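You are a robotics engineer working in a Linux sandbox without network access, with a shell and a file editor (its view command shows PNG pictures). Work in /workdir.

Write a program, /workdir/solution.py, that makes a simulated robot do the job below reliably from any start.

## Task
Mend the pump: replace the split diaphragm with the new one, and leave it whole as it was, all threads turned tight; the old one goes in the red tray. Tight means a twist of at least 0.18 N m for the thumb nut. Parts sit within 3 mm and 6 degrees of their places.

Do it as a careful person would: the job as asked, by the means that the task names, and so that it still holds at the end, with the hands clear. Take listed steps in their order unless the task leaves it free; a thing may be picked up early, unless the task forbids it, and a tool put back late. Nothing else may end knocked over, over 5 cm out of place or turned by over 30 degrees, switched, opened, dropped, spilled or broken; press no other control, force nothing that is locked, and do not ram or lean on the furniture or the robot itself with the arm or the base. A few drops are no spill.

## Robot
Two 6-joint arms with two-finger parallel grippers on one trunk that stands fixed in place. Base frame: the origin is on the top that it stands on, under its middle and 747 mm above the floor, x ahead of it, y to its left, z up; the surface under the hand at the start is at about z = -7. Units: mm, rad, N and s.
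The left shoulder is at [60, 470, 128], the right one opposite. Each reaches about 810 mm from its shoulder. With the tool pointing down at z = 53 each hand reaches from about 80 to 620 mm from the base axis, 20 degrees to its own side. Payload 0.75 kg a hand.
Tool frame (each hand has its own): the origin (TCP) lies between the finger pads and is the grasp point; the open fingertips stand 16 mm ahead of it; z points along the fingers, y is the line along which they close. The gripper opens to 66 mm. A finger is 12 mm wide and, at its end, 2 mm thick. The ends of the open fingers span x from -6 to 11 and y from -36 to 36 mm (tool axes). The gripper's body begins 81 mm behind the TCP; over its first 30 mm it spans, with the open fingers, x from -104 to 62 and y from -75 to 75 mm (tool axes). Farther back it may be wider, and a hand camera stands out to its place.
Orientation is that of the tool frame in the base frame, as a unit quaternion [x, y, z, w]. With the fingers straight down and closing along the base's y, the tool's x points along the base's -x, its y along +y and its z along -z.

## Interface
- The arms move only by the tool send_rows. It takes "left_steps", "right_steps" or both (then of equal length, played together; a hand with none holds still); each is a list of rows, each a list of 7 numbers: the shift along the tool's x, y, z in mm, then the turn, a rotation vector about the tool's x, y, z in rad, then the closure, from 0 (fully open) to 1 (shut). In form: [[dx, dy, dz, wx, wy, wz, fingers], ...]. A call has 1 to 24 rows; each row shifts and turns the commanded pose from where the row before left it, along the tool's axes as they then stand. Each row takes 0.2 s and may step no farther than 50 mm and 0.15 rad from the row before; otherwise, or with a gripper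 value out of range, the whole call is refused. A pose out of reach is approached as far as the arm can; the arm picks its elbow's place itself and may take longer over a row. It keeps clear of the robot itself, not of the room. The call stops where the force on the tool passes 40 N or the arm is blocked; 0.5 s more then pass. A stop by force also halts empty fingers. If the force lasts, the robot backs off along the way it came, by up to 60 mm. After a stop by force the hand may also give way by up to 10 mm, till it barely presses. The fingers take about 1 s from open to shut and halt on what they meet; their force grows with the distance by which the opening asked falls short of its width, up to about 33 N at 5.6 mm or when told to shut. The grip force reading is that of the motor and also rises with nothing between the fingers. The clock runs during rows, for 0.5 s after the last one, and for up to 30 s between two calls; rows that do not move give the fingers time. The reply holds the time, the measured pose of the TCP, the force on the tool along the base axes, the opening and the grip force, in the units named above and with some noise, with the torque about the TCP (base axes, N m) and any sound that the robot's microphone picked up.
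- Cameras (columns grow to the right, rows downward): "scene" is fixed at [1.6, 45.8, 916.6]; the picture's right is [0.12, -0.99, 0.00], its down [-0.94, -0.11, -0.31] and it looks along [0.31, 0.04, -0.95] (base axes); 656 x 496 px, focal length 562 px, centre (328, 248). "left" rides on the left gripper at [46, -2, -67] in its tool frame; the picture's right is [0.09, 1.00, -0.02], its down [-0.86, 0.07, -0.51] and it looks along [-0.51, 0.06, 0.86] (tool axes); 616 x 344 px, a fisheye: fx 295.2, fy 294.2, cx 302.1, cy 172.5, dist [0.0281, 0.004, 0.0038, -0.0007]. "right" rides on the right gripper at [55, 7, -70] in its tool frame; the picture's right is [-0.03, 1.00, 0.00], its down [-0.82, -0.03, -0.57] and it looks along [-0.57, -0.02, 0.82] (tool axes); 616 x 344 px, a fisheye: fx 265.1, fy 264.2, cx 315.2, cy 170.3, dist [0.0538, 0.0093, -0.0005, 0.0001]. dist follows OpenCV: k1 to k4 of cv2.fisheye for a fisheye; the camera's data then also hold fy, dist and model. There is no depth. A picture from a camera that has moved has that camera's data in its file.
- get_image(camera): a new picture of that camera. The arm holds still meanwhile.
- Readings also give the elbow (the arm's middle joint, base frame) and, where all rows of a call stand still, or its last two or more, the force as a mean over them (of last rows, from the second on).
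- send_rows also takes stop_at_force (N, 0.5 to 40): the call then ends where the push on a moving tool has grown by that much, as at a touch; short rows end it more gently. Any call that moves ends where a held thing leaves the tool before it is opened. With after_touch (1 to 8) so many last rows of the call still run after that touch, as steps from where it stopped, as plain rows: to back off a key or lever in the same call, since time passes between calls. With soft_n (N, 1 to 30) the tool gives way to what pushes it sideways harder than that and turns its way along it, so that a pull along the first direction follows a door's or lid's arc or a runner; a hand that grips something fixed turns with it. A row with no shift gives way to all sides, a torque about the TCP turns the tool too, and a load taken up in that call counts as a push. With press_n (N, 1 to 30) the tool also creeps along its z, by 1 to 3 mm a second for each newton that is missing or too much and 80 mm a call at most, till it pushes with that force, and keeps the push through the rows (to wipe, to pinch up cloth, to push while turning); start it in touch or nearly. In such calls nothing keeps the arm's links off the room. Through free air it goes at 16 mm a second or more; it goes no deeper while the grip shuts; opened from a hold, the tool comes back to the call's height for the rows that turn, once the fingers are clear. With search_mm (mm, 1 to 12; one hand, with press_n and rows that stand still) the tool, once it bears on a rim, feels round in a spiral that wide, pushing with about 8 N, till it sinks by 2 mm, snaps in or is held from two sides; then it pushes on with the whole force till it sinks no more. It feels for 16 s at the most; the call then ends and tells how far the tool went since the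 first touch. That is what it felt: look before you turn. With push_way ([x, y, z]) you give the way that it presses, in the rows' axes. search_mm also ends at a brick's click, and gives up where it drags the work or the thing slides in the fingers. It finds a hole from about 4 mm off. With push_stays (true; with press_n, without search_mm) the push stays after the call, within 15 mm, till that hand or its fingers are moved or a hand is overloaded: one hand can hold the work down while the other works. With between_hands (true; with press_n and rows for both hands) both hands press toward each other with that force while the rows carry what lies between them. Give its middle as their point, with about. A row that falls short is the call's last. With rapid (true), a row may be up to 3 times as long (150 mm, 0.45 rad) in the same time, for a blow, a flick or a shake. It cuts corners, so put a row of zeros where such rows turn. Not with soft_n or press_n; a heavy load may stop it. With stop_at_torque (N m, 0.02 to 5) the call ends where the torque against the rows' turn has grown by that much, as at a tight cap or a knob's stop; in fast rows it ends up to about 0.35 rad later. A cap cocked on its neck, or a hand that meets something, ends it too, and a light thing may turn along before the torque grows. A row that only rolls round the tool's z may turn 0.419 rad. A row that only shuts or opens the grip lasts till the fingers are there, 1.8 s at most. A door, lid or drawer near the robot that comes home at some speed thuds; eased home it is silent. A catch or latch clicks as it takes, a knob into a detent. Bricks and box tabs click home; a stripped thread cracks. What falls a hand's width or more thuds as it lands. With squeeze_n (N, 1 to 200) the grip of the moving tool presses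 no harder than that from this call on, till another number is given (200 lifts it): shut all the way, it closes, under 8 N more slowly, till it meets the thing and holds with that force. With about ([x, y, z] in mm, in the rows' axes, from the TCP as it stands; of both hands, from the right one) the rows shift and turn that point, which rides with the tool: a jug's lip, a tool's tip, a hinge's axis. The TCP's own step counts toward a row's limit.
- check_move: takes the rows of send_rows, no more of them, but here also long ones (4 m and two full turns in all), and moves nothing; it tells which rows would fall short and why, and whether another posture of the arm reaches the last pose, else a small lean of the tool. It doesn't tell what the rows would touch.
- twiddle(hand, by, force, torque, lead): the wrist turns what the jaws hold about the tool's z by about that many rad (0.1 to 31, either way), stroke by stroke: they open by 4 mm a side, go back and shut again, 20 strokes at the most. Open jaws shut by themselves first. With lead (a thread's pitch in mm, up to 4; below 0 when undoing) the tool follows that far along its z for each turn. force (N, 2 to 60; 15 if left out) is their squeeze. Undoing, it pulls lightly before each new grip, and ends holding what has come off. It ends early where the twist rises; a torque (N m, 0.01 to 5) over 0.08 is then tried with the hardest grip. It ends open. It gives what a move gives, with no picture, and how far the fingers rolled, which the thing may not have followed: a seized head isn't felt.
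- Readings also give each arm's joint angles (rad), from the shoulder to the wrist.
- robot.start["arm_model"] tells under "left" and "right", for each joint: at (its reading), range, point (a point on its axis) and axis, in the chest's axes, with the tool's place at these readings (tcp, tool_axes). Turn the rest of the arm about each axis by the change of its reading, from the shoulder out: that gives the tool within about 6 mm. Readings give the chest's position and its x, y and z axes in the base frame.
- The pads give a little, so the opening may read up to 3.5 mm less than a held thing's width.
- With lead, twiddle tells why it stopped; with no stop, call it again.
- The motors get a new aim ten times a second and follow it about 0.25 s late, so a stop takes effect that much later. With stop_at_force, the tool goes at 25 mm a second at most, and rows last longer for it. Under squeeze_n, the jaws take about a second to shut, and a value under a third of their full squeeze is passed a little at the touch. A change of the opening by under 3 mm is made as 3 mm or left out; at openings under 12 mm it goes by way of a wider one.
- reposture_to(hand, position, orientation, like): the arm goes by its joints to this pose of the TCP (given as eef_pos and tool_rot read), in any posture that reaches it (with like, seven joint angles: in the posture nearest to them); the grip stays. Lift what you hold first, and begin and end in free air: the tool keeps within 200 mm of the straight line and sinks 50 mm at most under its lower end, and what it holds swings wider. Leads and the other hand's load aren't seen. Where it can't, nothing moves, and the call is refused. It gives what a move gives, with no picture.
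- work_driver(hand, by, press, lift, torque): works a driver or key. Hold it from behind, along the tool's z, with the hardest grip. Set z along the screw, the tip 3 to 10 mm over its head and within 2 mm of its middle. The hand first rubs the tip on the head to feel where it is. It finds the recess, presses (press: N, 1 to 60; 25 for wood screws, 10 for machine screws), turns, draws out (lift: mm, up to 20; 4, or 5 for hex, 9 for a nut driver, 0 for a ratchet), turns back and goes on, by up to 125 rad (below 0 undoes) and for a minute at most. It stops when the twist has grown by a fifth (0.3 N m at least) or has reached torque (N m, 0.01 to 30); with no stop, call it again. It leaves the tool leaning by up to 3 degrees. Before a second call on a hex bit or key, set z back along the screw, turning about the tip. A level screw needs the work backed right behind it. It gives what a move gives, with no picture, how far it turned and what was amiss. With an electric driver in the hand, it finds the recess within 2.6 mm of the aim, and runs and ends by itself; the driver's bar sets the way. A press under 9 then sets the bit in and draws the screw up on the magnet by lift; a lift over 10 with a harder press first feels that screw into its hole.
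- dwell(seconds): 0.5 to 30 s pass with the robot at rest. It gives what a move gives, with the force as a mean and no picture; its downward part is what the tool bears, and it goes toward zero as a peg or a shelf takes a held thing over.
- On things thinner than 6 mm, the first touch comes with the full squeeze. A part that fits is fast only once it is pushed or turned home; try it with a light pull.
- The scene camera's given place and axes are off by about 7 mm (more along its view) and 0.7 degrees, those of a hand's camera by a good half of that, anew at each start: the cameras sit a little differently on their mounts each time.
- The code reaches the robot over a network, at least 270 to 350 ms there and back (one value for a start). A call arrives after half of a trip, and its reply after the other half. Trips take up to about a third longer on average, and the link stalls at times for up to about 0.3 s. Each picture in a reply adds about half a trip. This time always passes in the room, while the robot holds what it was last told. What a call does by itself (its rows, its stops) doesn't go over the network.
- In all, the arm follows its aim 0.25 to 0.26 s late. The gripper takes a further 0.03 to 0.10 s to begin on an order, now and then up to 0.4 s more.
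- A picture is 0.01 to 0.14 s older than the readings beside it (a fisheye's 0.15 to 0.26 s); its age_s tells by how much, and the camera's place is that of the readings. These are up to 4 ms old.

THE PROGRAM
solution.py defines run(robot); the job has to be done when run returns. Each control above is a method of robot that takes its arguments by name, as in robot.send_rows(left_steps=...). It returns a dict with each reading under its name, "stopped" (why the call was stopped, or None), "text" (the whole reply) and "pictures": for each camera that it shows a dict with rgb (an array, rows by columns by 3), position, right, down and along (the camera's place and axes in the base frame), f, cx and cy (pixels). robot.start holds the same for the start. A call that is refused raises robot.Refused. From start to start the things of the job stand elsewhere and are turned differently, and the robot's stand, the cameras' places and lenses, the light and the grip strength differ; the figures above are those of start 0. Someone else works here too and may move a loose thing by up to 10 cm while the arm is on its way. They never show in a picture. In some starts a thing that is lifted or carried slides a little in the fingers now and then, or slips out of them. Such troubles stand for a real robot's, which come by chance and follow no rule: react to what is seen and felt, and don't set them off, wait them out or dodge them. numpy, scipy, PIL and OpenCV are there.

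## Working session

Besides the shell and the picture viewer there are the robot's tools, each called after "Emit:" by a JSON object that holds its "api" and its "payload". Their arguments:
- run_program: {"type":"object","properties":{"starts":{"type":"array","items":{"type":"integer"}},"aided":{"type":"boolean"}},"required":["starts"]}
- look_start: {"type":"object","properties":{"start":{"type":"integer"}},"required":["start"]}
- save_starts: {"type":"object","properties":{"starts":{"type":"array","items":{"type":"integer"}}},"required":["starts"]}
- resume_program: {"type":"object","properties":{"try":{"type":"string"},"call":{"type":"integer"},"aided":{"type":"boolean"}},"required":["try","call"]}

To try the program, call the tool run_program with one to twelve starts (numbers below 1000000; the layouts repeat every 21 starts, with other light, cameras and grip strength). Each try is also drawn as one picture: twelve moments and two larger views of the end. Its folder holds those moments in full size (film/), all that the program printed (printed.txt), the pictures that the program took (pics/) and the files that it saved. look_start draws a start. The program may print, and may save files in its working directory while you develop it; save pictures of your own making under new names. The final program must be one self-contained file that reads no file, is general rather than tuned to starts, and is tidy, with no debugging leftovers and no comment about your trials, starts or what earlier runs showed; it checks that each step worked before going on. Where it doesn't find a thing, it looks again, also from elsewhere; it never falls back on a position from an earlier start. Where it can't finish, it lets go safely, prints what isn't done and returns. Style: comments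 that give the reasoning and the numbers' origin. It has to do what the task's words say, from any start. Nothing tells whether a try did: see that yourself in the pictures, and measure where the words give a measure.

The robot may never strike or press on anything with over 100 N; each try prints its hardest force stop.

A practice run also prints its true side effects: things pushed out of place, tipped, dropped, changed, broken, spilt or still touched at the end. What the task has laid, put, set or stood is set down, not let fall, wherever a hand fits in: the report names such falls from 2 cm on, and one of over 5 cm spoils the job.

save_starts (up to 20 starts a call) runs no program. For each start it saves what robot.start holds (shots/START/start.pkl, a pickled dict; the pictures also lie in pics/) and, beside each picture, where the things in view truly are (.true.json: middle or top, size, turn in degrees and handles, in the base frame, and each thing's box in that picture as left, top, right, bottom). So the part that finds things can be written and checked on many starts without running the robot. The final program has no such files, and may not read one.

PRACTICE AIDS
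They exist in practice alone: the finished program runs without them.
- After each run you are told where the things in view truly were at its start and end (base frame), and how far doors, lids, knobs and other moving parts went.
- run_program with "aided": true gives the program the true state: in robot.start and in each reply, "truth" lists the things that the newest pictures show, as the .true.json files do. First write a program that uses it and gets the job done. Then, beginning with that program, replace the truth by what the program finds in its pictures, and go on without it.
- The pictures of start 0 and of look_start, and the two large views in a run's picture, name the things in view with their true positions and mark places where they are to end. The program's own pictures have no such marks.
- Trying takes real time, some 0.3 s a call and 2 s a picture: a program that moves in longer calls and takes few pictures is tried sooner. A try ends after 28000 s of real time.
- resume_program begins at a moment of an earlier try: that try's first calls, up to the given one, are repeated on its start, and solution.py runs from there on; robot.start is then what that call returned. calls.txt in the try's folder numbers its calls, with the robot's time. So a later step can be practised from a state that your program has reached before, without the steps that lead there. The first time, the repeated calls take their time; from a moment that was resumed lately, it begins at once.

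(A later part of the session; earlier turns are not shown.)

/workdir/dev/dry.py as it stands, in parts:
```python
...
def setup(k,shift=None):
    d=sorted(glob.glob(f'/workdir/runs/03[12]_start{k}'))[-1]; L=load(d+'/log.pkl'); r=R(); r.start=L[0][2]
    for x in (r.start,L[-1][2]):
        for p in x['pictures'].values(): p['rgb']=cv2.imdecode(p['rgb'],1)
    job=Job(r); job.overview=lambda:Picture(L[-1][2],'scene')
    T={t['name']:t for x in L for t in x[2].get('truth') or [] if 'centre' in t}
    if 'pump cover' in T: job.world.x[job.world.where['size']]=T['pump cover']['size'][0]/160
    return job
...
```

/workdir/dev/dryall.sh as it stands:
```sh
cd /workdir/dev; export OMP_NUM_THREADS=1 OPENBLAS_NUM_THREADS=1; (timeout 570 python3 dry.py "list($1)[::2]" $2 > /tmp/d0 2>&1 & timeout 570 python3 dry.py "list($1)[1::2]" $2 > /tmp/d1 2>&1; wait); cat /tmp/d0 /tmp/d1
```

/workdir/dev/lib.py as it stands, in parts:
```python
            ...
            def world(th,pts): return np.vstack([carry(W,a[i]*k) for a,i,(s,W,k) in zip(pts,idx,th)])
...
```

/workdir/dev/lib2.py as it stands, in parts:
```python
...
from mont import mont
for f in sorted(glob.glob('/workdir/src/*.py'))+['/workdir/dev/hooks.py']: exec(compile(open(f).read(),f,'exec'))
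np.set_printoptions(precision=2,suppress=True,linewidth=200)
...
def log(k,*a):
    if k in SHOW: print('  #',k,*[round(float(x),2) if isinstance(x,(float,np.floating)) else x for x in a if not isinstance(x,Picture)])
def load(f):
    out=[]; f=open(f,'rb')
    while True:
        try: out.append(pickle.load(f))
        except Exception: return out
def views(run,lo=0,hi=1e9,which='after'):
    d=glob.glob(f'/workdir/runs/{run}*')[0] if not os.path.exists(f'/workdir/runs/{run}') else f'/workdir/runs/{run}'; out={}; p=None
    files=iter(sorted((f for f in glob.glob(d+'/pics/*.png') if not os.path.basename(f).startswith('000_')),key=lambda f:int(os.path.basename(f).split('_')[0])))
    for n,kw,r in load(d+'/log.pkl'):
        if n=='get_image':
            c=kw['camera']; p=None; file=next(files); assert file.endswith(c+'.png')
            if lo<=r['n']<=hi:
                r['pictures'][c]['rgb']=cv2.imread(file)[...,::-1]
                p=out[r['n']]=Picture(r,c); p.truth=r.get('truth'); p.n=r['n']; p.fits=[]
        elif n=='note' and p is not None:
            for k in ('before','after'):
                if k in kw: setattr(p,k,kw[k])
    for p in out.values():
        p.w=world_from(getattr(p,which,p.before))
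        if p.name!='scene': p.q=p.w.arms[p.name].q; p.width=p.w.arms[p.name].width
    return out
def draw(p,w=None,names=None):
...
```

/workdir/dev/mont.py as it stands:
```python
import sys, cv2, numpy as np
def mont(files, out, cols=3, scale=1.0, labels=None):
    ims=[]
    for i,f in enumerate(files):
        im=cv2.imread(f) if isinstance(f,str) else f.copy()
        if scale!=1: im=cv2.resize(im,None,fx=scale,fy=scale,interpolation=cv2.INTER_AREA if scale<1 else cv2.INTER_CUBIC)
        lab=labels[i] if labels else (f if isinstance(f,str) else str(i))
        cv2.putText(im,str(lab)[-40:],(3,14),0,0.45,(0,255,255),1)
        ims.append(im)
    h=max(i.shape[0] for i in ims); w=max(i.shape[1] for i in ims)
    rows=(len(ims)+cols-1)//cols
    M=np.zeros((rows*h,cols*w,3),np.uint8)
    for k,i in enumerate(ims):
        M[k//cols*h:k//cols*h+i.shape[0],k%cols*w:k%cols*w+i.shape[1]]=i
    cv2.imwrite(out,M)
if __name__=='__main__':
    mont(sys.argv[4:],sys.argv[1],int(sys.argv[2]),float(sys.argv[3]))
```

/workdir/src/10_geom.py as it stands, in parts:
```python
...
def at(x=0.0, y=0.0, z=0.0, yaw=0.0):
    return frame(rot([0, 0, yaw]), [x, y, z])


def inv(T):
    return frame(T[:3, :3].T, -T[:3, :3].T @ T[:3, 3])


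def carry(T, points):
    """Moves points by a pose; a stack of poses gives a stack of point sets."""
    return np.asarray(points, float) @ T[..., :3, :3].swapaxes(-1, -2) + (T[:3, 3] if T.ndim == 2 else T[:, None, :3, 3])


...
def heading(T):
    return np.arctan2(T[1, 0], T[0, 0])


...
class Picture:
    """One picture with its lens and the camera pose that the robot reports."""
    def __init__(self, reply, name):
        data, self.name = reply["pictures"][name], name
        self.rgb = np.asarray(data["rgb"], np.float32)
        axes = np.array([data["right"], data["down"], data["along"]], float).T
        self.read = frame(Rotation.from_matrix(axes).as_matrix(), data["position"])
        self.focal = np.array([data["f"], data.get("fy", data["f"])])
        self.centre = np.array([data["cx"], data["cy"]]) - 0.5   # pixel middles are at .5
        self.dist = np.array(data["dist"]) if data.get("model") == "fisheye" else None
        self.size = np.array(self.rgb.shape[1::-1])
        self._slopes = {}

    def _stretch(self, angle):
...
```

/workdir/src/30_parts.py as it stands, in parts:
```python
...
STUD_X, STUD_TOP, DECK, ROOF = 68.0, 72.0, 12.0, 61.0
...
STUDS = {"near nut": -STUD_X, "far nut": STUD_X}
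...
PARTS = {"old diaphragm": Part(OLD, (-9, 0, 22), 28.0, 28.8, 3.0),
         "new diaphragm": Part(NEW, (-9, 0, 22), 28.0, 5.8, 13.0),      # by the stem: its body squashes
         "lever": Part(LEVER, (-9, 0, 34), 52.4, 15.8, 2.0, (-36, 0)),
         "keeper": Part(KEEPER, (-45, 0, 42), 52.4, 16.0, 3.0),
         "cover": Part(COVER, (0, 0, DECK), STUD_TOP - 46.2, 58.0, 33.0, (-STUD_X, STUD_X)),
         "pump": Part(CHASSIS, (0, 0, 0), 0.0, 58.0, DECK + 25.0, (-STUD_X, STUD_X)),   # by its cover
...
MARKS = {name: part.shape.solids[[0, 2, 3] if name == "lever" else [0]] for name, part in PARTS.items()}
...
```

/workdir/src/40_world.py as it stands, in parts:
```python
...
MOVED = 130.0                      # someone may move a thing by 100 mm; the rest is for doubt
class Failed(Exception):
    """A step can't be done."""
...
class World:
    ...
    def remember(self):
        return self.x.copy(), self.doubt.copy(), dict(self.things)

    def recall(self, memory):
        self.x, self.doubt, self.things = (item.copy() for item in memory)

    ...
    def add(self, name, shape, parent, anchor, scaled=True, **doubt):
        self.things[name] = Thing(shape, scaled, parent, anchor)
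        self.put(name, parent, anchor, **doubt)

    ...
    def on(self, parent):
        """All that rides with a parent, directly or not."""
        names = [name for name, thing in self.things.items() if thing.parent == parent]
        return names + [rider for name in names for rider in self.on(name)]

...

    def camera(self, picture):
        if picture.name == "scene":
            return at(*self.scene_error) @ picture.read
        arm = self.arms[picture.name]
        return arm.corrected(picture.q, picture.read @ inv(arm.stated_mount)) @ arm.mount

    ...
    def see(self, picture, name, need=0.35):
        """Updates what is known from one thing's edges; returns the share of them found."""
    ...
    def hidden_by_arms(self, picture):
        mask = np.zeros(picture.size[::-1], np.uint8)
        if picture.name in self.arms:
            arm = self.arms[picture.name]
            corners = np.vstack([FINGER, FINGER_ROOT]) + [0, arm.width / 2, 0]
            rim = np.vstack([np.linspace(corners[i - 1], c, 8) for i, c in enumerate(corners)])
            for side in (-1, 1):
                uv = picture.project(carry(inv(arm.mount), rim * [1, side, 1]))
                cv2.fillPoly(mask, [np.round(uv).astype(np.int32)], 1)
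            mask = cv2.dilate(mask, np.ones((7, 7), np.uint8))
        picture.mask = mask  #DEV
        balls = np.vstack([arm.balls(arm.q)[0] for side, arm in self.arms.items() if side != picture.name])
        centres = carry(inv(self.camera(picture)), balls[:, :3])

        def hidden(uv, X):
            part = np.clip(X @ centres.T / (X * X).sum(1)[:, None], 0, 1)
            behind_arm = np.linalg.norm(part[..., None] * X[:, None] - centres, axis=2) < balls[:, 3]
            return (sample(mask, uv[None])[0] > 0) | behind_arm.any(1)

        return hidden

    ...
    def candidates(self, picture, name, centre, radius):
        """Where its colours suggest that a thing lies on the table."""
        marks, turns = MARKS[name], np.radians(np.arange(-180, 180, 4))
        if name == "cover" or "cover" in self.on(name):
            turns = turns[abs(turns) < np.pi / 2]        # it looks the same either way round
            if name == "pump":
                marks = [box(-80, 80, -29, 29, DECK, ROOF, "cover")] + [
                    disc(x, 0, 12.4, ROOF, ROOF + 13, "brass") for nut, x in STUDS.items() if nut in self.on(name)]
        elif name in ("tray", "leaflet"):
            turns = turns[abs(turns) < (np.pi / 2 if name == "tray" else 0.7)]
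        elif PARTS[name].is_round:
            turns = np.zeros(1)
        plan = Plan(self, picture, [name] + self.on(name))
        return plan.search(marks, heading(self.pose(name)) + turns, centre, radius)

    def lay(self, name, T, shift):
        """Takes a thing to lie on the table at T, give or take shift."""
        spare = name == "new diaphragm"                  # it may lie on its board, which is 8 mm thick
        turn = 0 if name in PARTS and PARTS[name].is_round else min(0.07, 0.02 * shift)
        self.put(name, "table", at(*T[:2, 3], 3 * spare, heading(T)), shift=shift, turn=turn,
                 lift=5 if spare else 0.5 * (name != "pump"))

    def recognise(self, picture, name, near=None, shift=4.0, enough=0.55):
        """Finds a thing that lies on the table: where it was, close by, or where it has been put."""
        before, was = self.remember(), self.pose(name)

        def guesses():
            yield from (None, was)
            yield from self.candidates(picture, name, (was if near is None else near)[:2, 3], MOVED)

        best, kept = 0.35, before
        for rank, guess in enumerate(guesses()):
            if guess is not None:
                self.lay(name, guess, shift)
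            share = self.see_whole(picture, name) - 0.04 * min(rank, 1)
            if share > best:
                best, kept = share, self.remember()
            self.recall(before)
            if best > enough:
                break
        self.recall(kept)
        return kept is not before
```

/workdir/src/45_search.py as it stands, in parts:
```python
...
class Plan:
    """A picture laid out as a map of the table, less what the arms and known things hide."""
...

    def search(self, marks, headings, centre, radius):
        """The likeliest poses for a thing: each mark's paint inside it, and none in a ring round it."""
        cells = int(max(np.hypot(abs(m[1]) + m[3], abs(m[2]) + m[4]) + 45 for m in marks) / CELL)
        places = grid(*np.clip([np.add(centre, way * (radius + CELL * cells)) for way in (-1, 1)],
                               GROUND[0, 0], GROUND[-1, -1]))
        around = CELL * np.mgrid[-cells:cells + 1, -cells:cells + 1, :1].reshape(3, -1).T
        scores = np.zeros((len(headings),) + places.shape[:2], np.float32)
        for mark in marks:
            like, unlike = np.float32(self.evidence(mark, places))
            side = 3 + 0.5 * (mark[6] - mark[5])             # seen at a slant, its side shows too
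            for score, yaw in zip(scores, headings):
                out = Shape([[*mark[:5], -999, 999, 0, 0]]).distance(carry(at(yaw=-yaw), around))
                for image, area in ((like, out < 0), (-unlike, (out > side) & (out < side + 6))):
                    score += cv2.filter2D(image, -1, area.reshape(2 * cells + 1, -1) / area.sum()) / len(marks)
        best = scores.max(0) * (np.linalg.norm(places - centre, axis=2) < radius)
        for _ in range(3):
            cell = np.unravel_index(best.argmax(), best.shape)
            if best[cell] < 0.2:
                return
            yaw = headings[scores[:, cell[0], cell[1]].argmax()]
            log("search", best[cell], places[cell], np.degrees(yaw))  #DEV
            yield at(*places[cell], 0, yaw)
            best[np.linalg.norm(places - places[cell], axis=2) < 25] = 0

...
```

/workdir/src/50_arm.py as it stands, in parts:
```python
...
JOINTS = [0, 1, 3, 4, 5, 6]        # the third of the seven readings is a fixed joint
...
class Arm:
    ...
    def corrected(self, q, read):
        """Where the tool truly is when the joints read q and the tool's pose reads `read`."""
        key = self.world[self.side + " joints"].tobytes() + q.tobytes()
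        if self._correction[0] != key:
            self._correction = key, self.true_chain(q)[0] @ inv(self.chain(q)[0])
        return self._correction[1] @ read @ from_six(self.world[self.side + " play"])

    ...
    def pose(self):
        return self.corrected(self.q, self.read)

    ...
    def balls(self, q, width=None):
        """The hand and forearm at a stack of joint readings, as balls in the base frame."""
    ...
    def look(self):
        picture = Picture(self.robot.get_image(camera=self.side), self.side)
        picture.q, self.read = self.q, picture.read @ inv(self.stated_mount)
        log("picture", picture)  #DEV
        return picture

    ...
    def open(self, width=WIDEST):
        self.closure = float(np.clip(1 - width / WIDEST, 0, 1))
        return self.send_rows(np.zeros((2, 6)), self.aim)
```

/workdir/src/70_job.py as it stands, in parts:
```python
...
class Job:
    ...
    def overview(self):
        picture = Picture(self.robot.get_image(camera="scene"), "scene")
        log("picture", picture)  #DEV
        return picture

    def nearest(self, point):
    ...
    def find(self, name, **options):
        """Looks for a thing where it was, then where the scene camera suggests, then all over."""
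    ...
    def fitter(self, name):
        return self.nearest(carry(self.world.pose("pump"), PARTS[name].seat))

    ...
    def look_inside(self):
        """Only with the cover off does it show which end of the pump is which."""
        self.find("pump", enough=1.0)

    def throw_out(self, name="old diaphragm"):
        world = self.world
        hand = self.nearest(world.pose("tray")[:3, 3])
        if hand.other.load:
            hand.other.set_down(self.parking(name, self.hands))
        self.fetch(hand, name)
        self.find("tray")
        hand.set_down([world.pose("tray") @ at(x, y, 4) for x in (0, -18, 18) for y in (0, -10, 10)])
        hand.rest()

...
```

```bash
cd /workdir; awk '$1>=158 && $1<=169 || $1>=239 && $1<=377' runs/035_start0/out.txt | grep -vE "  miss|# gap|settle|tray|rest|open<reach" | sed -E 's/ tilt 0 yaw.*//; s/ tilt 0.0//; s/ s 0.93.//; s/ Mz [-0-9.]+//' | cut -c1-140
```

```text
158    see near nut 0.70 |u| 0.8 at [207.   95.2  76.4] yaw 88.0 tilt 0.7 in left [-1.1  0.1 18.9] | err [-2.   1.1  2.5]
158    see near nut 0.77 |u| 0.6 at [207.   95.9  75.9] yaw 88.0 tilt 3.1 in left [-1.8  0.1 19.3] | err [-2.   1.6  2.1]
160 355.8s l go<set_down 24 [ 97.7 152.3  51.1] F [ 0.3 -2.   4.2] w 22.1  
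161 356.8s l go<set_down 1 [ 97.6 152.3  51. ] F [-1.4  5.1  1.2] w 22.1  
162    see near nut 0.64 |u| 0.7 at [ 98.3 151.5  32.3] yaw -75.0 tilt 0.5 in left [-1.2  0.1 18.8] | err [-0.7  1.5  1.4]
162    see near nut 0.85 |u| 0.5 at [ 98.5 150.9  31.9] yaw -75.0 tilt 2.9 in left [-1.8  0.1 19.2] | err [-0.6  1.2  1. ]
163 359.6s l move<set_down 7 [ 99.4 150.2  19. ] F [-0.3  3.4  0.2] w 22.1  
164 361.5s l sink<touch_down 5 [ 99.2 151.1  14.4] F [-1.1  4.6  0.2] w 22.1  
165 363.4s l sink<touch_down 5 [ 99.3 151.1  14.1] F [-1.   6.6  9.7] w 22.1  
166 365.2s l press<set_down 5 [ 99.3 151.   14.1] F [-1.1  3.7 -1. ] w 22.1  
167 367.1s l open<set_down 2 [ 99.3 151.   14.1] F [ 0.1 -2.1  0.4] w 39.0  
168 369.4s l move<back_off 7 [ 99.  148.3  58.2] F [-0.4 -3.2 -3.9] w 39.0  
169    see near nut 0.74 |u| 0.8 at [ 99.5 150.7  -3.2] yaw -74.9 in table  | err [-0.5  0.7  3.9]
169 ## STEP 5 take the far nut off t 369.4 cpu 23
239    see far nut 0.71 |u| 1.5 at [108.6  -1.5  -3.9] yaw 44.9 in table  | err [0.6 0.5 3.2]
239 ## STEP 6 take the cover off t 513.0 cpu 25
243 528.3s l go<reach_for 22 [233.9  35.8 117.5] F [-4.4 11.1 -2.9] w 65.9  
244    see cover 0.92 |u| 0.5 at [230.5  33.4   7.3] yaw -70.1 in pump [ 0.  0. 12.] | err [0.5 1.4 3.5]
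245 531.0s l move<reach_for 6 [233.6  32.8  71.2] F [-1.2  2.7  1.5] w 65.9  
246    see cover 0.73 |u| 0.7 at [230.6  33.3   7.3] yaw -70.0 in pump [ 0.  0. 12.] | err [0.6 1.3 3.4]
247 533.4s l move<reach_for 5 [232.7  31.4  52.1] F [-0.3 -0.9  0.3] w 65.9  
251 539.9s l open<pinch 2 [231.5  31.4  54.5] F [-0.1 -3.3  2.3] w 53.4  
252 542.2s l move<lift 7 [231.8  31.5  68.6] F [-2.3  1.9 -5.2] w 53.4  
253 544.9s l move<draw_clear 9 [231.2  31.3 121.8] F [ 2.4 -3.  -3.8] w 53.4  
254    see cover 0.73 |u| 1.0 at [230.7  33.2  74.6] yaw -70.3 tilt 0.4 in left [ 2.5  0.2 47.5] | err [0.5 1.  2.8]
254    see cover 0.74 |u| 0.6 at [230.6  33.2  74.6] yaw -70.3 tilt 0.4 in left [ 2.5  0.2 47.5] | err [0.5 1.1 2.8]
256 550.3s l go<set_down 15 [148.1 226.8  82.9] F [0.7 0.1 3.7] w 53.4  
257    see cover 0.88 |u| 0.5 at [146.2 226.   35.2] yaw 0.7 tilt 0.9 in left [ 2.5  0.1 47.5] | err [-0.1  1.3  2.4] tilt 1 yaw 1.0
258 553.1s l move<set_down 7 [149.5 228.   46. ] F [-1.3  2.7 -0.3] w 53.4  
259 555.0s l sink<touch_down 5 [150.4 229.4  43.3] F [-0.8  4.6  5.5] w 53.4  
260 556.9s l sink<touch_down 5 [150.6 229.4  43.3] F [-1.6  3.4 13.8] w 53.4  
261 558.7s l press<set_down 5 [151.5 229.7  43.1] F [0.4 1.7 2.9] w 53.4  
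262 560.6s l open<set_down 2 [151.7 229.8  43.1] F [-0.9  1.9 -0.5] w 65.9  
263 562.9s l move<back_off 7 [150.3 230.2  87.9] F [ 0.4 -1.4 -3.9] w 65.9  
264    see cover 0.93 |u| 0.8 at [149.1 229.9  -4.2] yaw 0.1 in table  | err [0.1 1.9 2.9]
264 ## STEP 7 look into the pump t 562.9 cpu 26
265 564.9s l open<find 2 [150.4 230.3  87.9] F [ 0.2 -1.1 -4.6] w 65.9  
266 567.5s l go<views 8 [212.2  25.4 157.6] F [-3.4 11.5 -4.4] w 65.9  
267    see pump 0.43 |u| 0.5 at [229.8  33.2  -4. ] yaw -69.9 in table  | err [-0.2  1.5  2.3]
267    see pump 0.43 |u| 0.3 at [229.8  33.2  -4. ] yaw -69.9 in table  | err [-0.1  1.5  2.3]
267 # search 0.33 [212.6  33.4] -54.05
267    see pump 0.16 |u| 3.7 at [212.6  33.4  -4. ] yaw -54.0 in table  | err [-18.7   0.9   2.3]
267 # search 0.27 [286.6  -0.6] -174.05
267    see pump 0.10 |u| 0.3 at [286.6  -0.6  -4. ] yaw -174.0 in table  | err [ 64.2 -37.    2.3]
267 # search 0.27 [192.6  17.4] -26.05
267    see pump 0.10 |u| 1.4 at [192.6  17.4  -4. ] yaw -26.0 in table  | err [-40.4 -17.1   2.3]
267 ## STEP 8 take the keeper out t 567.5 cpu 28
267 # team keeper left 20.19 30.87 0.3 0.55 [24.4  0.  44.7]
270 587.9s r go<reach_for 22 [274.2 -18.9 113.4] F [-3.1 -5.1 -0.3] w 0.0  
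271    see pump 0.72 |u| 1.1 at [229.9  33.3  -4. ] yaw -70.1 in table  | err [-0.1  1.5  2.3]
272 590.5s r move<reach_for 6 [254.3  -2.3  73.9] F [0.4 0.5 1.1] w 0.0  
273    see pump 0.62 |u| 0.6 at [229.8  33.3  -4. ] yaw -70.1 in table  | err [-0.1  1.6  2.2]
274 593.2s r move<reach_for 6 [246.7   6.1  56.4] F [-4.5 -7.9  0.8] w 0.0  
278 599.5s r move<hold_for 5 [244.9   8.3  56.9] F [-1.6 -5.5  2.5] w 0.0  
279 601.4s r press<hold_for 5 [245.    7.9  56.2] F [ 5.9  8.6 21.8] w 0.0  
281 608.8s l go<reach_for 24 [349.6 332.3 172.3] F [-6.2  4.2 -1.4] w 31.0  
282 614.0s l go<reach_for 22 [197.8  96.3 116.1] F [-1.1  1.5  0. ] w 31.0  
283    see pump 0.71 |u| 0.4 at [230.3  33.3  -4. ] yaw -70.2 in table  | err [0.4 1.6 2.2]
284 616.7s l move<reach_for 6 [206.8  85.9  73.1] F [-0.6 -2.9  2.2] w 31.0  
285    see pump 0.64 |u| 0.5 at [230.3  33.4  -4.1] yaw -70.1 in table  | err [0.4 1.6 2.2]
286 619.4s l move<reach_for 6 [211.9  79.1  52.1] F [-0.3  0.6  0.1] w 31.0  
287 621.0s l open<pinch 2 [212.   78.9  52.2] F [-0.5 -0.8  2.6] w 13.8  
288 623.3s l move<lift 7 [212.1  78.6  66.7] F [ 1.2 -0.2 -4.4] w 13.8  ['heard: pop']
289 625.3s l move<draw_clear 6 [211.9  78.1  92.2] F [ 1.7 -1.1 -2.8] w 13.8  
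290    see keeper 1.00 |u| 1.1 at [216.  72.  75.] yaw 125.0 tilt 0.5 in left [ 1.9 -0.  18.5] | err [-0.   1.   1.4] tilt 1 yaw -70.0
291 627.8s r press<back_off 5 [244.5   7.5  54.3] F [ 0.2  0.6 -1. ] w 0.0  
292 630.3s r move<back_off 8 [267.2 -12.1 107.6] F [ 0.9  3.4 -3.4] w 0.0  
295 642.1s l go<set_down 24 [109.6  86.6  61.4] F [-2.   9.3 -0.7] w 13.8  
296 644.3s l go<set_down 6 [94.6 90.7 53.8] F [ 0.3 -2.1  1.5] w 13.8  
297    see keeper 0.94 |u| 0.9 at [88.7 94.2 36.5] yaw -30.2 tilt 1.5 in left [ 1.7  0.  18.7] | err [0.6 1.3 1.8] tilt 2 yaw 135.0
298 647.1s l move<set_down 7 [93.4 92.2 17.9] F [-1.2  2.7  0.4] w 13.8  
299 649.0s l sink<touch_down 5 [93.1 93.5 13.7] F [-1.4  4.2  0.7] w 13.8  
300 650.8s l sink<touch_down 5 [93.  94.3 12.2] F [-1.1  6.2  1.3] w 13.8  
301 652.7s l press<set_down 5 [93.  94.9 12.2] F [-0.2  4.3 -1. ] w 13.8  
302 654.1s l open<set_down 2 [92.9 94.2 13. ] F [-0.4  5.3 -2.8] w 31.0  
303 656.4s l move<back_off 7 [104.1  85.7  55.7] F [-0.5  0.2 -4. ] w 31.0  
304    see keeper 1.00 |u| 0.5 at [86.7 98.7 -4.2] yaw -29.8 in table  | err [0.7 1.7 2.1]
304 ## STEP 9 take the lever out t 656.4 cpu 34
306 660.8s l go<reach_for 8 [225.7  38.7 117.2] F [-2.7  8.2 -1.8] w 31.0  
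307    see pump 0.66 |u| 0.3 at [230.3  33.   -4. ] yaw -70.0 in table  | err [0.3 1.3 2.3]
308 663.8s l move<reach_for 7 [229.8  38.2  68.5] F [ 0.9 -1.3  2.7] w 31.0  
309    see pump 0.61 |u| 0.8 at [230.2  33.1  -4. ] yaw -70.1 in table  | err [0.2 1.4 2.3]
310 666.4s l move<reach_for 6 [227.1  39.2  45.4] F [ 0.8  1.1 -0.4] w 31.0  
311 668.1s l open<pinch 2 [227.   39.1  45.4] F [-1.   2.5  0.4] w 14.4  
312 670.4s l move<lift 7 [226.6  38.9  58.3] F [ 2.5 -5.2 -3. ] w 14.4  
313 672.7s l move<draw_clear 7 [225.1  40.2  93.5] F [-0.4  1.2 -4. ] w 14.4  
314    see lever 0.76 |u| 1.9 at [224.6  41.8  75.1] yaw -70.5 tilt 0.3 in left [ 1.8  0.  18.4] | err [0.2 1.  2.6]
314    see lever 0.74 |u| 0.4 at [224.7  41.7  74.7] yaw -70.5 tilt 0.3 in left [ 1.6  0.  18.8] | err [0.3 0.8 2.1]
316 677.3s l go<set_down 11 [ 40.3 153.5  47.7] F [-0.7 -7.2 -0.8] w 14.4  
317    see lever 0.73 |u| 0.5 at [ 40.4 155.4  29.5] yaw -74.7 tilt 1.0 in left [ 1.8  0.  18.4] | err [1.  1.5 1.9] tilt 1 yaw -75.0
317    see lever 0.73 |u| 0.2 at [ 40.4 155.3  29.4] yaw -74.7 tilt 1.1 in left [ 1.7  0.  18.6] | err [1.  1.4 1.8] tilt 1 yaw -75.0
318 680.0s l move<set_down 6 [ 40.2 154.   19.7] F [-1.5 -0.3  2.1] w 14.4  
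319 681.8s l sink<touch_down 5 [ 41.1 154.4  15.6] F [-0.3  0.6  0.6] w 14.4  
320 683.6s l sink<touch_down 5 [ 41.5 154.3  13. ] F [-1.7  3.6  3.6] w 14.4  
321 685.5s l sink<touch_down 5 [ 41.5 154.3  12.9] F [-1.6  2.1 16.1] w 14.4  
322 687.4s l press<set_down 5 [ 41.5 154.3  12.9] F [-0.1 -1.   2.6] w 14.4  
323 688.9s l open<set_down 2 [ 41.9 154.2  12.8] F [ 0.4  0.4 -1.5] w 30.4  
324 691.1s l move<back_off 7 [ 42.3 155.6  55.9] F [-0.1 -3.2 -3. ] w 30.4  
325    see lever 0.89 |u| 1.4 at [ 40.8 156.   -4.6] yaw -74.8 in table  | err [0.5 1.2 1.8]
325 ## STEP 10 take the old diaphragm out t 691.1 cpu 35
325 # team old diaphragm left 16.28 34.16 0.55 0.55 [41.2 -0.  45.8]
328 706.2s r go<reach_for 20 [290.1 -27.8 107.8] F [-7.  -8.2 -1.2] w 0.0  
329    see pump 0.61 |u| 0.7 at [229.7  33.1  -4. ] yaw -69.6 in table  | err [0.8 1.4 2.2]
330 709.1s r move<reach_for 6 [263.9 -17.4  71.6] F [-1.4 -2.4  1.2] w 0.0  
331    see pump 0.45 |u| 0.9 at [229.7  33.3  -4.1] yaw -69.5 in table  | err [0.8 1.6 2.2]
331    see pump 0.49 |u| 0.5 at [229.7  33.5  -4. ] yaw -69.4 in table  | err [0.7 1.7 2.2]
332 713.5s r move<reach_for 6 [255.9 -12.4  57.7] F [3.8 0.3 6. ] w 0.0  
339 724.2s r move<hold_for 5 [252.5 -11.3  57.7] F [-4.9 -8.3  6. ] w 0.0  
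340 726.0s r press<hold_for 5 [252.6 -11.4  57.6] F [ 3.   2.8 24.6] w 0.0  
342 734.2s l go<reach_for 24 [349.  278.4 140.5] F [1.9 0.2 5.2] w 43.2  
343 738.3s l go<reach_for 16 [204.4  83.   84.5] F [-0.6  5.6 -1. ] w 43.2  
344    see pump 0.60 |u| 0.8 at [229.5  33.7  -4. ] yaw -69.2 in table  | err [0.5 1.9 2.2]
345 740.9s l move<reach_for 6 [215.3  62.6  48. ] F [-2.6  6.6  1.4] w 43.2  
346    see pump 0.57 |u| 1.9 at [229.7  33.4  -4.1] yaw -69.4 in table  | err [0.7 1.7 2.2]
347 743.6s l move<reach_for 6 [221.3  51.2  29.8] F [-1.5  6.4  0.1] w 43.2  
350 748.2s l open<pinch 2 [221.5  49.8  31.7] F [-1.9  5.6  0.5] w 25.9  
351 750.5s l move<lift 7 [221.9  48.3  46.8] F [-0.5  0.6 -1.6] w 25.9  ['heard: pop']
352 753.0s l move<draw_clear 8 [220.4  47.7  90.4] F [-0.2  2.9 -3.8] w 25.9  
353    see old diaphragm 0.70 |u| 1.1 at [226.2  39.2  75.6] yaw 124.9 tilt 0.5 in left [ 0.6 -0.  18. ] | err [0.1 1.3 2.9]
353    see old diaphragm 0.80 |u| 0.5 at [226.2  39.1  74.7] yaw 124.9 tilt 0.8 in left [ 0.2  0.  18.8] | err [0.1 1.2 2. ]
354 755.4s r press<back_off 5 [253.5 -10.7  59.4] F [-5.6 -6.5 -1.7] w 0.0  
355 757.9s r move<back_off 8 [283.2 -20.9 111.3] F [-2.3 -2.  -4.5] w 0.0  
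357 768.4s l go<views 23 [567.1 424.1 118.4] F [-13.2   0.6  -3.6] w 25.9  
359 773.2s l go<views 15 [326.1 627.5 134.9] F [7.  2.5 3.5] w 25.9  
360 # search 0.23 [502. 572.] -194.0
362 # search 0.79 [372. -32.] -122.0
362 # search 0.5 [394. -44.] -118.0
362 # search 0.48 [388. -12.] -126.0
363 782.9s r open<find 2 [ 258.1 -575.2  234. ] F [ 4.6 -3.   1.3] w 65.6  
364 788.1s r go<views 21 [373.5 -31.  141.1] F [-10.4 -15.4  -4.8] w 65.6  
365 # search 0.87 [382. -30.] -122.0
365 # search 0.53 [394.  -8.] -126.0
365 # search 0.47 [406. -38.] -106.0
366 791.7s r go<views 8 [337.2 -97.4 171.8] F [6.3 9.3 1.4] w 65.6  
367 # search 0.91 [382. -30.] -122.0
367 # search 0.57 [370. -52.] -122.0
367 # search 0.57 [394.  -8.] -126.0
368 796.5s l go<set_down 14 [495.3 547.   55.8] F [-14.9  -2.2  -0.5] w 25.9  
369    see old diaphragm 0.84 |u| 0.9 at [485.6 546.8  40.4] yaw 1.9 tilt 0.9 in left [ 0.4 -0.  18.2] | err [1.5 0.7 3.7] tilt 1 yaw 167.0
369    see old diaphragm 0.88 |u| 0.2 at [485.6 546.8  40.2] yaw 1.9 tilt 1.2 in left [ 0.2 -0.  18.5] | err [1.4 0.7 3.5] tilt 1 yaw 167.0
370 799.4s l move<set_down 7 [493.7 545.2  20.7] F [ 4.6 -0.2  4.5] w 25.9  
371 801.3s l sink<touch_down 5 [493.1 544.3  18.2] F [ 2.  -0.4  3.7] w 25.9  
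372 803.2s l sink<touch_down 5 [491.8 544.1  17.4] F [4.1 0.2 6.4] w 25.9  
373 805.1s l press<set_down 5 [491.6 544.1  17.6] F [-1.  -0.7  3.5] w 25.9  
374 806.7s l open<set_down 2 [491.6 544.1  17.6] F [0.3 0.4 0. ] w 42.6  
375 809.0s l move<back_off 7 [515.3 544.2  54.6] F [-17.2  -2.3  -1.3] w 42.9  
376    see old diaphragm 0.00 |u| 0.6 at [481.6 543.7  -4.2] yaw 2.1 in table  | err [51.6 25.7  4.2] tilt 135 yaw -57.0
377 ## STEP 12 fit the new diaphragm t 812.5 cpu 45
```

```bash
cd /workdir; python3 dev/mont.py view/a.jpg 2 0.65 runs/035_start0/ov/{0267,0309,0331,0346,0162,0353}.jpg
```

```text
(no output)
```

View /workdir/view/a.jpg

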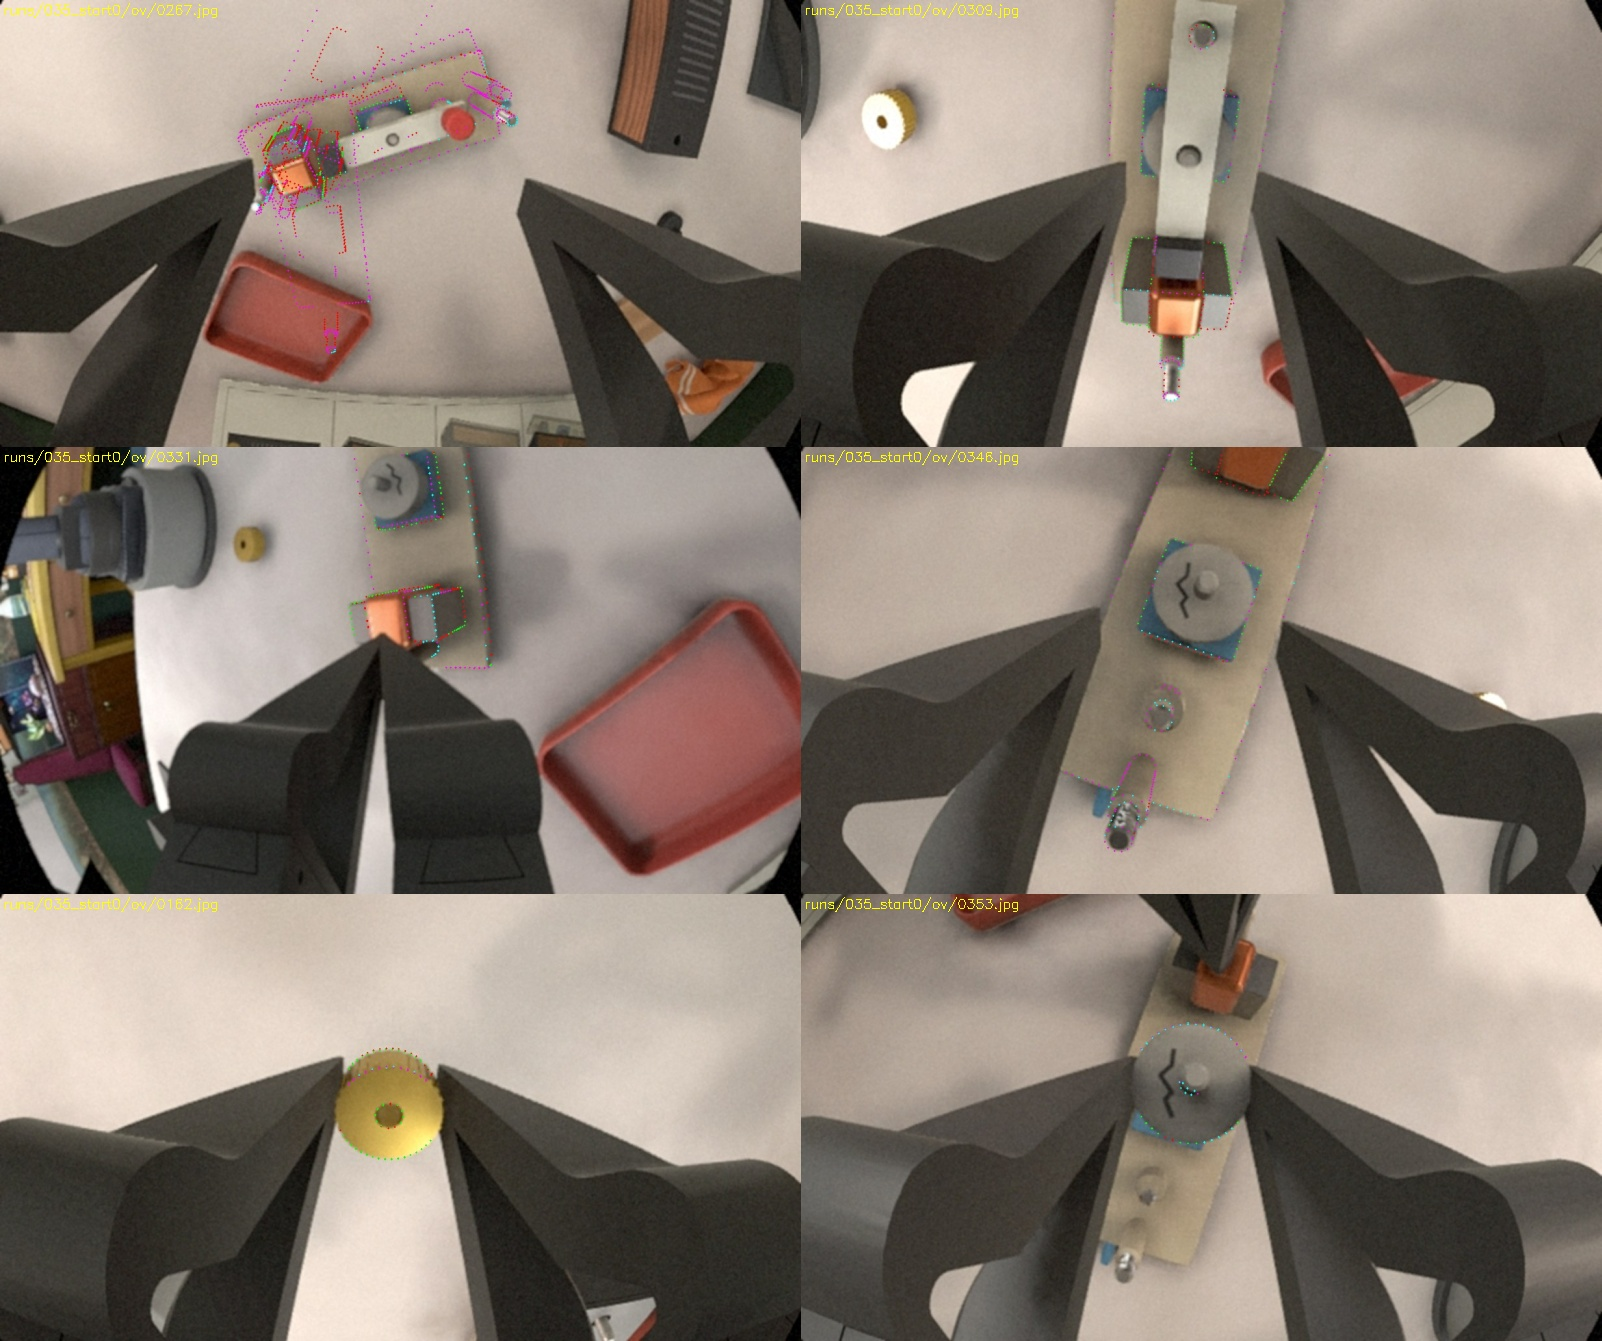

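Emit:
{"api": "save_starts", "payload": {"starts": [21,22,24,25,26,28,30,33,34,37,38,46,67,88,109,42,63,84,105,126]}}

```text
shots/21: start.pkl, pics/000_scene.true.json, pics/000_right.true.json, pics/000_left.true.json
shots/22: start.pkl, pics/000_scene.true.json, pics/000_right.true.json, pics/000_left.true.json
shots/24: start.pkl, pics/000_scene.true.json, pics/000_right.true.json, pics/000_left.true.json
shots/25: start.pkl, pics/000_scene.true.json, pics/000_right.true.json, pics/000_left.true.json
shots/26: start.pkl, pics/000_scene.true.json, pics/000_right.true.json, pics/000_left.true.json
shots/28: start.pkl, pics/000_scene.true.json, pics/000_right.true.json, pics/000_left.true.json
shots/30: start.pkl, pics/000_scene.true.json, pics/000_right.true.json, pics/000_left.true.json
shots/33: start.pkl, pics/000_scene.true.json, pics/000_right.true.json, pics/000_left.true.json
shots/34: start.pkl, pics/000_scene.true.json, pics/000_right.true.json, pics/000_left.true.json
shots/37: start.pkl, pics/000_scene.true.json, pics/000_right.true.json, pics/000_left.true.json
shots/38: start.pkl, pics/000_scene.true.json, pics/000_right.true.json, pics/000_left.true.json
shots/46: start.pkl, pics/000_scene.true.json, pics/000_right.true.json, pics/000_left.true.json
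shots/67: start.pkl, pics/000_scene.true.json, pics/000_right.true.json, pics/000_left.true.json
shots/88: start.pkl, pics/000_scene.true.json, pics/000_right.true.json, pics/000_left.true.json
shots/109: start.pkl, pics/000_scene.true.json, pics/000_right.true.json, pics/000_left.true.json
shots/42: start.pkl, pics/000_scene.true.json, pics/000_right.true.json, pics/000_left.true.json
shots/63: start.pkl, pics/000_scene.true.json, pics/000_right.true.json, pics/000_left.true.json
shots/84: start.pkl, pics/000_scene.true.json, pics/000_right.true.json, pics/000_left.true.json
shots/105: start.pkl, pics/000_scene.true.json, pics/000_right.true.json, pics/000_left.true.json
shots/126: start.pkl, pics/000_scene.true.json, pics/000_right.true.json, pics/000_left.true.json
```

```bash
cd /workdir/dev; cat > t2.py <<'E'
import json,glob,os
from lib2 import load
ks=sorted((int(x) for x in os.listdir('../shots')),key=lambda k:(k%21,k))
for k in ks:
    T={}
    for f in glob.glob(f'../shots/{k}/pics/*.true.json'):
        for t in json.load(open(f))['things']: T[t['name']]=t
    if k<20:
        for x in load(sorted(glob.glob(f'/workdir/runs/03[12]_start{k}'))[-1]+'/log.pkl'):
            for t in x[2].get('truth') or []: T.setdefault(t['name'],t)
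    g=lambda n:(T[n]['centre'],T[n]['size'][0],T[n]['yaw'],T[n]['tilt']) if n in T else None
    print(k%21,k,g('new diaphragm'),g('pump cover'),g('spares board'))
E
python3 t2.py | sed 's/\.0//g'
```

```text
0 0 ([301, 301, 4], 27, 143, 0) ([226, 32, 27], 150, -74, 0) ([410, 329, -3], 96, -56, 0)
0 21 ([301, 301, 4], 27, 143, 0) ([226, 32, 27], 150, -74, 0) ([410, 329, -3], 96, -56, 0)
0 42 ([301, 301, 4], 27, 143, 0) ([226, 32, 27], 150, -74, 0) ([410, 329, -3], 96, -56, 0)
0 63 ([301, 301, 4], 27, 143, 0) ([226, 32, 27], 150, -74, 0) ([410, 329, -3], 96, -56, 0)
0 84 ([301, 301, 4], 27, 143, 0) ([226, 32, 27], 150, -74, 0) ([410, 329, -3], 96, -56, 0)
0 105 ([301, 301, 4], 27, 143, 0) ([226, 32, 27], 150, -74, 0) ([410, 329, -3], 96, -56, 0)
0 126 ([301, 301, 4], 27, 143, 0) ([226, 32, 27], 150, -74, 0) ([410, 329, -3], 96, -56, 0)
1 1 ([204, 479, 8], 28, 135, 0) ([197, 199, 33], 157, -52, 0) ([309, 401, 1], 100, -122, 0)
1 22 ([204, 479, 8], 28, 135, 0) ([197, 199, 33], 157, -52, 0) ([309, 401, 1], 100, -122, 0)
2 2 None None None
3 3 ([310, 224, 5], 27, 176, 0) ([284, 69, 28], 151, -164, 0) ([503, 204, -2], 93, 46, 180)
3 24 ([310, 224, 5], 27, 176, 0) ([284, 69, 28], 151, -164, 0) ([503, 204, -2], 93, 46, 180)
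4 4 ([366, 321, 14], 31, 157, 36) ([334, 68, 34], 169, -81, 0) ([309, 310, 0], 98, -64, 0)
4 25 ([366, 321, 14], 31, 157, 36) ([334, 68, 34], 169, -81, 0) ([309, 310, 0], 98, -64, 0)
4 46 ([366, 321, 14], 31, 157, 36) ([334, 68, 34], 169, -81, 0) ([309, 310, 0], 98, -64, 0)
4 67 ([366, 321, 14], 31, 157, 36) ([334, 68, 34], 169, -81, 0) ([309, 310, 0], 98, -64, 0)
4 88 ([366, 321, 14], 31, 157, 36) ([334, 68, 34], 169, -81, 0) ([309, 310, 0], 98, -64, 0)
4 109 ([366, 321, 14], 31, 157, 36) ([334, 68, 34], 169, -81, 0) ([309, 310, 0], 98, -64, 0)
5 5 ([243, 258, 18], 27, -120, 0) ([341, 96, 32], 149, -87, 0) ([225, 289, 3], 96, -95, 0)
5 26 ([243, 258, 18], 27, -120, 0) ([341, 96, 32], 149, -87, 0) ([225, 289, 3], 96, -95, 0)
6 6 None None None
7 7 ([302, 238, 4], 27, -36, 0) ([263, 62, 27], 151, -103, 0) ([204, 292, -3], 99, -75, 0)
7 28 ([302, 238, 4], 27, -36, 0) ([263, 62, 27], 151, -103, 0) ([204, 292, -3], 99, -75, 0)
8 8 ([185, 330, 11], 27, -173, 0) ([331, 333, 26], 149, -95, 0) ([211, 354, -4], 96, -90, 0)
9 9 ([195, 264, 18], 31, 99, 0) ([160, 69, 36], 170, -80, 0) ([210, 258, 2], 93, -104, 0)
9 30 ([195, 264, 18], 31, 99, 0) ([160, 69, 36], 170, -80, 0) ([210, 258, 2], 93, -104, 0)
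10 10 ([366, 330, 6], 27, 29, 0) ([238, 125, 29], 151, -95, 0) None
11 11 None None None
12 12 ([265, 330, 20], 31, -111, 0) ([275, 49, 38], 170, -11, 0) ([275, 359, 4], 98, -115, 0)
12 33 ([265, 330, 20], 31, -111, 0) ([275, 49, 38], 170, -11, 0) ([275, 359, 4], 98, -115, 0)
13 13 ([310, 295, 19], 28, 6, 0) ([212, 98, 35], 157, -76, 0) ([304, 318, 4], 99, -105, 0)
13 34 ([310, 295, 19], 28, 6, 0) ([212, 98, 35], 157, -76, 0) ([304, 318, 4], 99, -105, 0)
14 14 ([317, 283, 11], 30, 115, 0) ([232, 151, 37], 163, -14, 0) ([198, 357, 4], 95, -141, 0)
15 15 None None None
16 16 ([143, 303, 5], 30, 42, 0) ([266, 59, 30], 164, -95, 0) ([248, 372, -3], 95, -142, 0)
16 37 ([143, 303, 5], 30, 42, 0) ([266, 59, 30], 164, -95, 0) ([248, 372, -3], 95, -142, 0)
17 17 ([313, 370, 9], 30, -102, 0) ([217, 59, 36], 166, -72, 0) ([251, 265, 2], 99, -19, 0)
17 38 ([314, 370, 9], 30, -102, 0) ([217, 59, 36], 166, -72, 0) ([251, 265, 2], 99, -19, 0)
18 18 None None None
19 19 ([404, 409, 8], 29, -175, 0) ([224, 124, 34], 161, -80, 0) ([241, 409, 1], 93, 45, 180)
```

```bash
cd /workdir && cat > dev/ed.py <<'E'
import glob
def rep(old,new,count=1):
    hits=[(f,open(f).read()) for f in sorted(glob.glob('/workdir/src/*.py'))]
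    n=sum(s.count(old) for f,s in hits); assert n==count,(n,old)
    for f,s in hits:
        if old in s: open(f,'w').write(s.replace(old,new))
def between(a,b,new):
    "replace from a up to (not including) b"
    hits=[(f,open(f).read()) for f in sorted(glob.glob('/workdir/src/*.py')) if a in open(f).read()]
    assert len(hits)==1 and hits[0][1].count(a)==1,(len(hits),a); f,s=hits[0]; i=s.index(a); j=s.index(b,i+1) if b else len(s)
    open(f,'w').write(s[:i]+new+s[j:])
E
cd dev && python3 - <<'E'
from ed import *
rep('''        picture = Picture(self.robot.get_image(camera=self.side), self.side)
        picture.q, self.read = self.q, picture.read @ inv(self.stated_mount)
        log("picture", picture)  #DEV
''','''        picture = self.world.photograph(self.robot, self.side)
        self.read = picture.read @ inv(self.stated_mount)
''')
rep('''        picture = Picture(self.robot.get_image(camera="scene"), "scene")
        log("picture", picture)  #DEV
        return picture
''','''        return self.world.photograph(self.robot, "scene")
''')
rep('''    def camera(self, picture):
''','''    def photograph(self, robot, camera):
        picture = Picture(robot.get_image(camera=camera), camera)
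        picture.joints = {side: arm.q for side, arm in self.arms.items()}
        log("picture", picture)  #DEV
        return picture

    def camera(self, picture):
''')
rep("arm.corrected(picture.q, ","arm.corrected(picture.joints[arm.side], ")
rep("balls = np.vstack([arm.balls(arm.q)[0] for side, arm in self.arms.items() if side != picture.name])","balls = np.vstack([self.arms[side].balls(q)[0] for side, q in picture.joints.items() if side != picture.name])")
rep("        self._slopes = {}\n","        self.joints, self._slopes = {}, {}\n")
between('''        marks, turns = MARKS[name], np.radians''','''    def lay(''','''        riders, turns = self.on(name), np.radians(np.arange(-180, 180, 4))
        marks = [] if "cover" in riders else list(MARKS[name])
        for rider in riders:
            if "cover" not in riders or rider in ("cover", *STUDS):
                x, _, z = PARTS[rider].seat
                marks.append(MARKS[rider][0] + [0, x, 0, 0, 0, z, z, 0, 0])
        if name == "leaflet":                            # it faces the robot
            turns = turns[abs(turns) < 0.7]
        elif name == "tray" or "cover" in [name] + riders:   # these look the same either way round
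            turns = turns[abs(turns) < np.pi / 2]
        elif PARTS[name].is_round:
            turns = np.zeros(1)
        # The tray is all one colour and scores 0.7 or more, where an orange cloth stays under 0.4.
        return Plan(self, picture, [name] + riders).search(
            marks, heading(self.pose(name)) + turns, centre, radius, 0.5 if name == "tray" else 0.2)

''')
rep("def search(self, marks, headings, centre, radius):","def search(self, marks, headings, centre, radius, least):")
rep("if best[cell] < 0.2:","if best[cell] < least:")
rep('''        before, was = self.remember(), self.pose(name)

        def guesses():
            yield from (None, was)
            yield from self.candidates(picture, name, (was if near is None else near)[:2, 3], MOVED)
''','''        before, was = self.remember(), self.pose(name)
        centre = (was if near is None else near)[:2, 3]
        if name == "tray":                               # its colour places it well enough
            T = next(self.candidates(picture, name, centre, MOVED), None)
            if T is not None:
                self.lay(name, T, shift)
            return T is not None

        def guesses():
            yield from (None, was)
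            yield from self.candidates(picture, name, centre, MOVED)
''')
rep("- 0.04 * min(rank, 1)","- 0.04 * min(rank, 2) ** 2")
between('''        self.find("pump", enough=1.0)''','''    def throw_out''','''        world, hand = self.world, self.fitter("lever")
        hand.open()

        def turn_round():
            for name in ("pump", "cover"):
                world.lay(name, world.pose(name) @ at(yaw=np.pi), 2)

        def share(picture, turn):
            memory = world.remember()
            if turn:
                turn_round()
            found = sum(world.see(picture, name) for name in ("pump", "keeper", "lever"))
            world.recall(memory)
            return found

        for picture in hand.views(carry(world.pose("pump"), [0, 0, DECK]), (220, 200, 240)):
            lead = share(picture, True) - share(picture, False)
            if lead > 0.6:
                turn_round()
                self.found_at = self.found_at @ at(yaw=np.pi)
            if abs(lead) > 0.6:
                return
        world.lost.add("pump")
        raise Failed("the pump's works are not to be seen")

''')
s=open('lib2.py').read()
s=s.replace("        if p.name!='scene': p.q=p.w.arms[p.name].q; p.width=p.w.arms[p.name].width\n","        p.joints={k:a.q for k,a in p.w.arms.items()}\n")
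open('lib2.py','w').write(s)
s=open('dry.py').read()
s=s.replace("job=Job(r); job.overview=lambda:Picture(L[-1][2],'scene')","""job=Job(r); job.look_inside=lambda:0
    def ov():
        p=Picture(L[-1][2],'scene'); p.joints={k:np.array(L[-1][2][k+'_joint angles'] if k+'_joint angles' in L[-1][2] else L[-2][2][k+'_joint angles'])[JOINTS] for k in ('left','right')}; return p
    job.overview=ov""")
open('dry.py','w').write(s)
E
bash dryall.sh "range(20)" 2>&1 | cut -c1-250
```

```text
0 [220.  36.] -74 n:l24 f:r26 k:l29 o:l14 n:l24 f:r26 615 144 33s
2 [228.  40.] -82 n:l26 f:r31 k:l24 o:l11 FAIL put the old diaphragm in the tray: there is no room to set the old diaphragm down set_down<throw_out 338 78 29s
4 [330.  84.] -82 n:l18 f:r27 k:l24 FAIL take the old diaphragm out: the hands can't both get at the pump for the old diaphragm team<hold_for<take_off 255 68 23s
6 [358.  64.] -82 n:l16 f:r26 k:l25 FAIL take the old diaphragm out: the hands can't both get at the pump for the old diaphragm team<hold_for<take_off 276 68 25s
8 [336. 318.] -94 MOVE[242. 120.]-20 n:l22 f:l31 k:l25 o:l19 n:l22 f:l31 MOVE[336. 318.]-94 642 154 31s
10 [232. 118.] -98 n:l31 f:r16 k:l26 o:l26 n:l25 f:r19 612 144 31s
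12 [280.  48.] -10 MOVE[218.  48.]-20 n:l28 f:r25 k:r26 o:r23 n:l28 f:r25 MOVE[280.  48.]-10 620 149 35s
14 [242. 170.] -14 n:l31 f:l26 k:l29 o:l19 n:l31 f:l26 613 144 27s
16 [280.  50.] -94 n:l21 f:r29 k:l28 o:l14 FAIL put the old diaphragm in the tray: there is no room to set the old diaphragm down set_down<throw_out 342 79 28s
18 [250.  54.] -74 n:l30 f:r26 k:l26 o:r15 n:l30 f:r26 603 139 31s
1 [202. 202.] -54 MOVE[212.  84.]-20 n:l25 f:r25 k:r25 o:l18 n:l25 f:r31 MOVE[202. 202.]-54 651 154 32s
3 [272.  74.] -166 n:l28 f:l24 k:l25 o:l31 n:l27 f:l24 643 144 30s
5 [338.  94.] -86 MOVE[218.  48.]-45 n:l28 f:r28 k:l24 o:l31 FAIL put the old diaphragm in the tray: there is no room to set the old diaphragm down set_down<throw_out 348 84 30s
7 [278.  62.] -102 MOVE[218.  48.]-45 n:l25 f:r25 k:l27 o:l30 FAIL put the old diaphragm in the tray: there is no room to set the old diaphragm down set_down<throw_out 340 84 33s
9 [158.  74.] -78 n:l25 f:r26 k:l25 o:l21 n:l25 f:r26 624 144 35s
11 [372.  86.] -66 MOVE[218.  48.]-45 n:l25 f:r27 k:l23 o:l18 n:l26 f:r27 MOVE[372.  86.]-66 645 154 34s
13 [222. 114.] -74 n:l26 f:r28 k:l29 o:l16 n:l25 f:r28 607 144 31s
15 [342.  74.] -154 MOVE[218.  48.]-45 n:l25 f:r27 k:l27 o:l29 FAIL put the old diaphragm in the tray: there is no room to set the old diaphragm down set_down<throw_out 362 84 32s
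17 [220.  56.] -74 n:l32 f:r25 k:l28 o:l17 FAIL put the old diaphragm in the tray: there is no room to set the old diaphragm down set_down<throw_out 346 79 29s
19 [218. 122.] -82 n:l28 f:r27 k:l28 o:l18 n:l28 f:r27 603 144 31s
```

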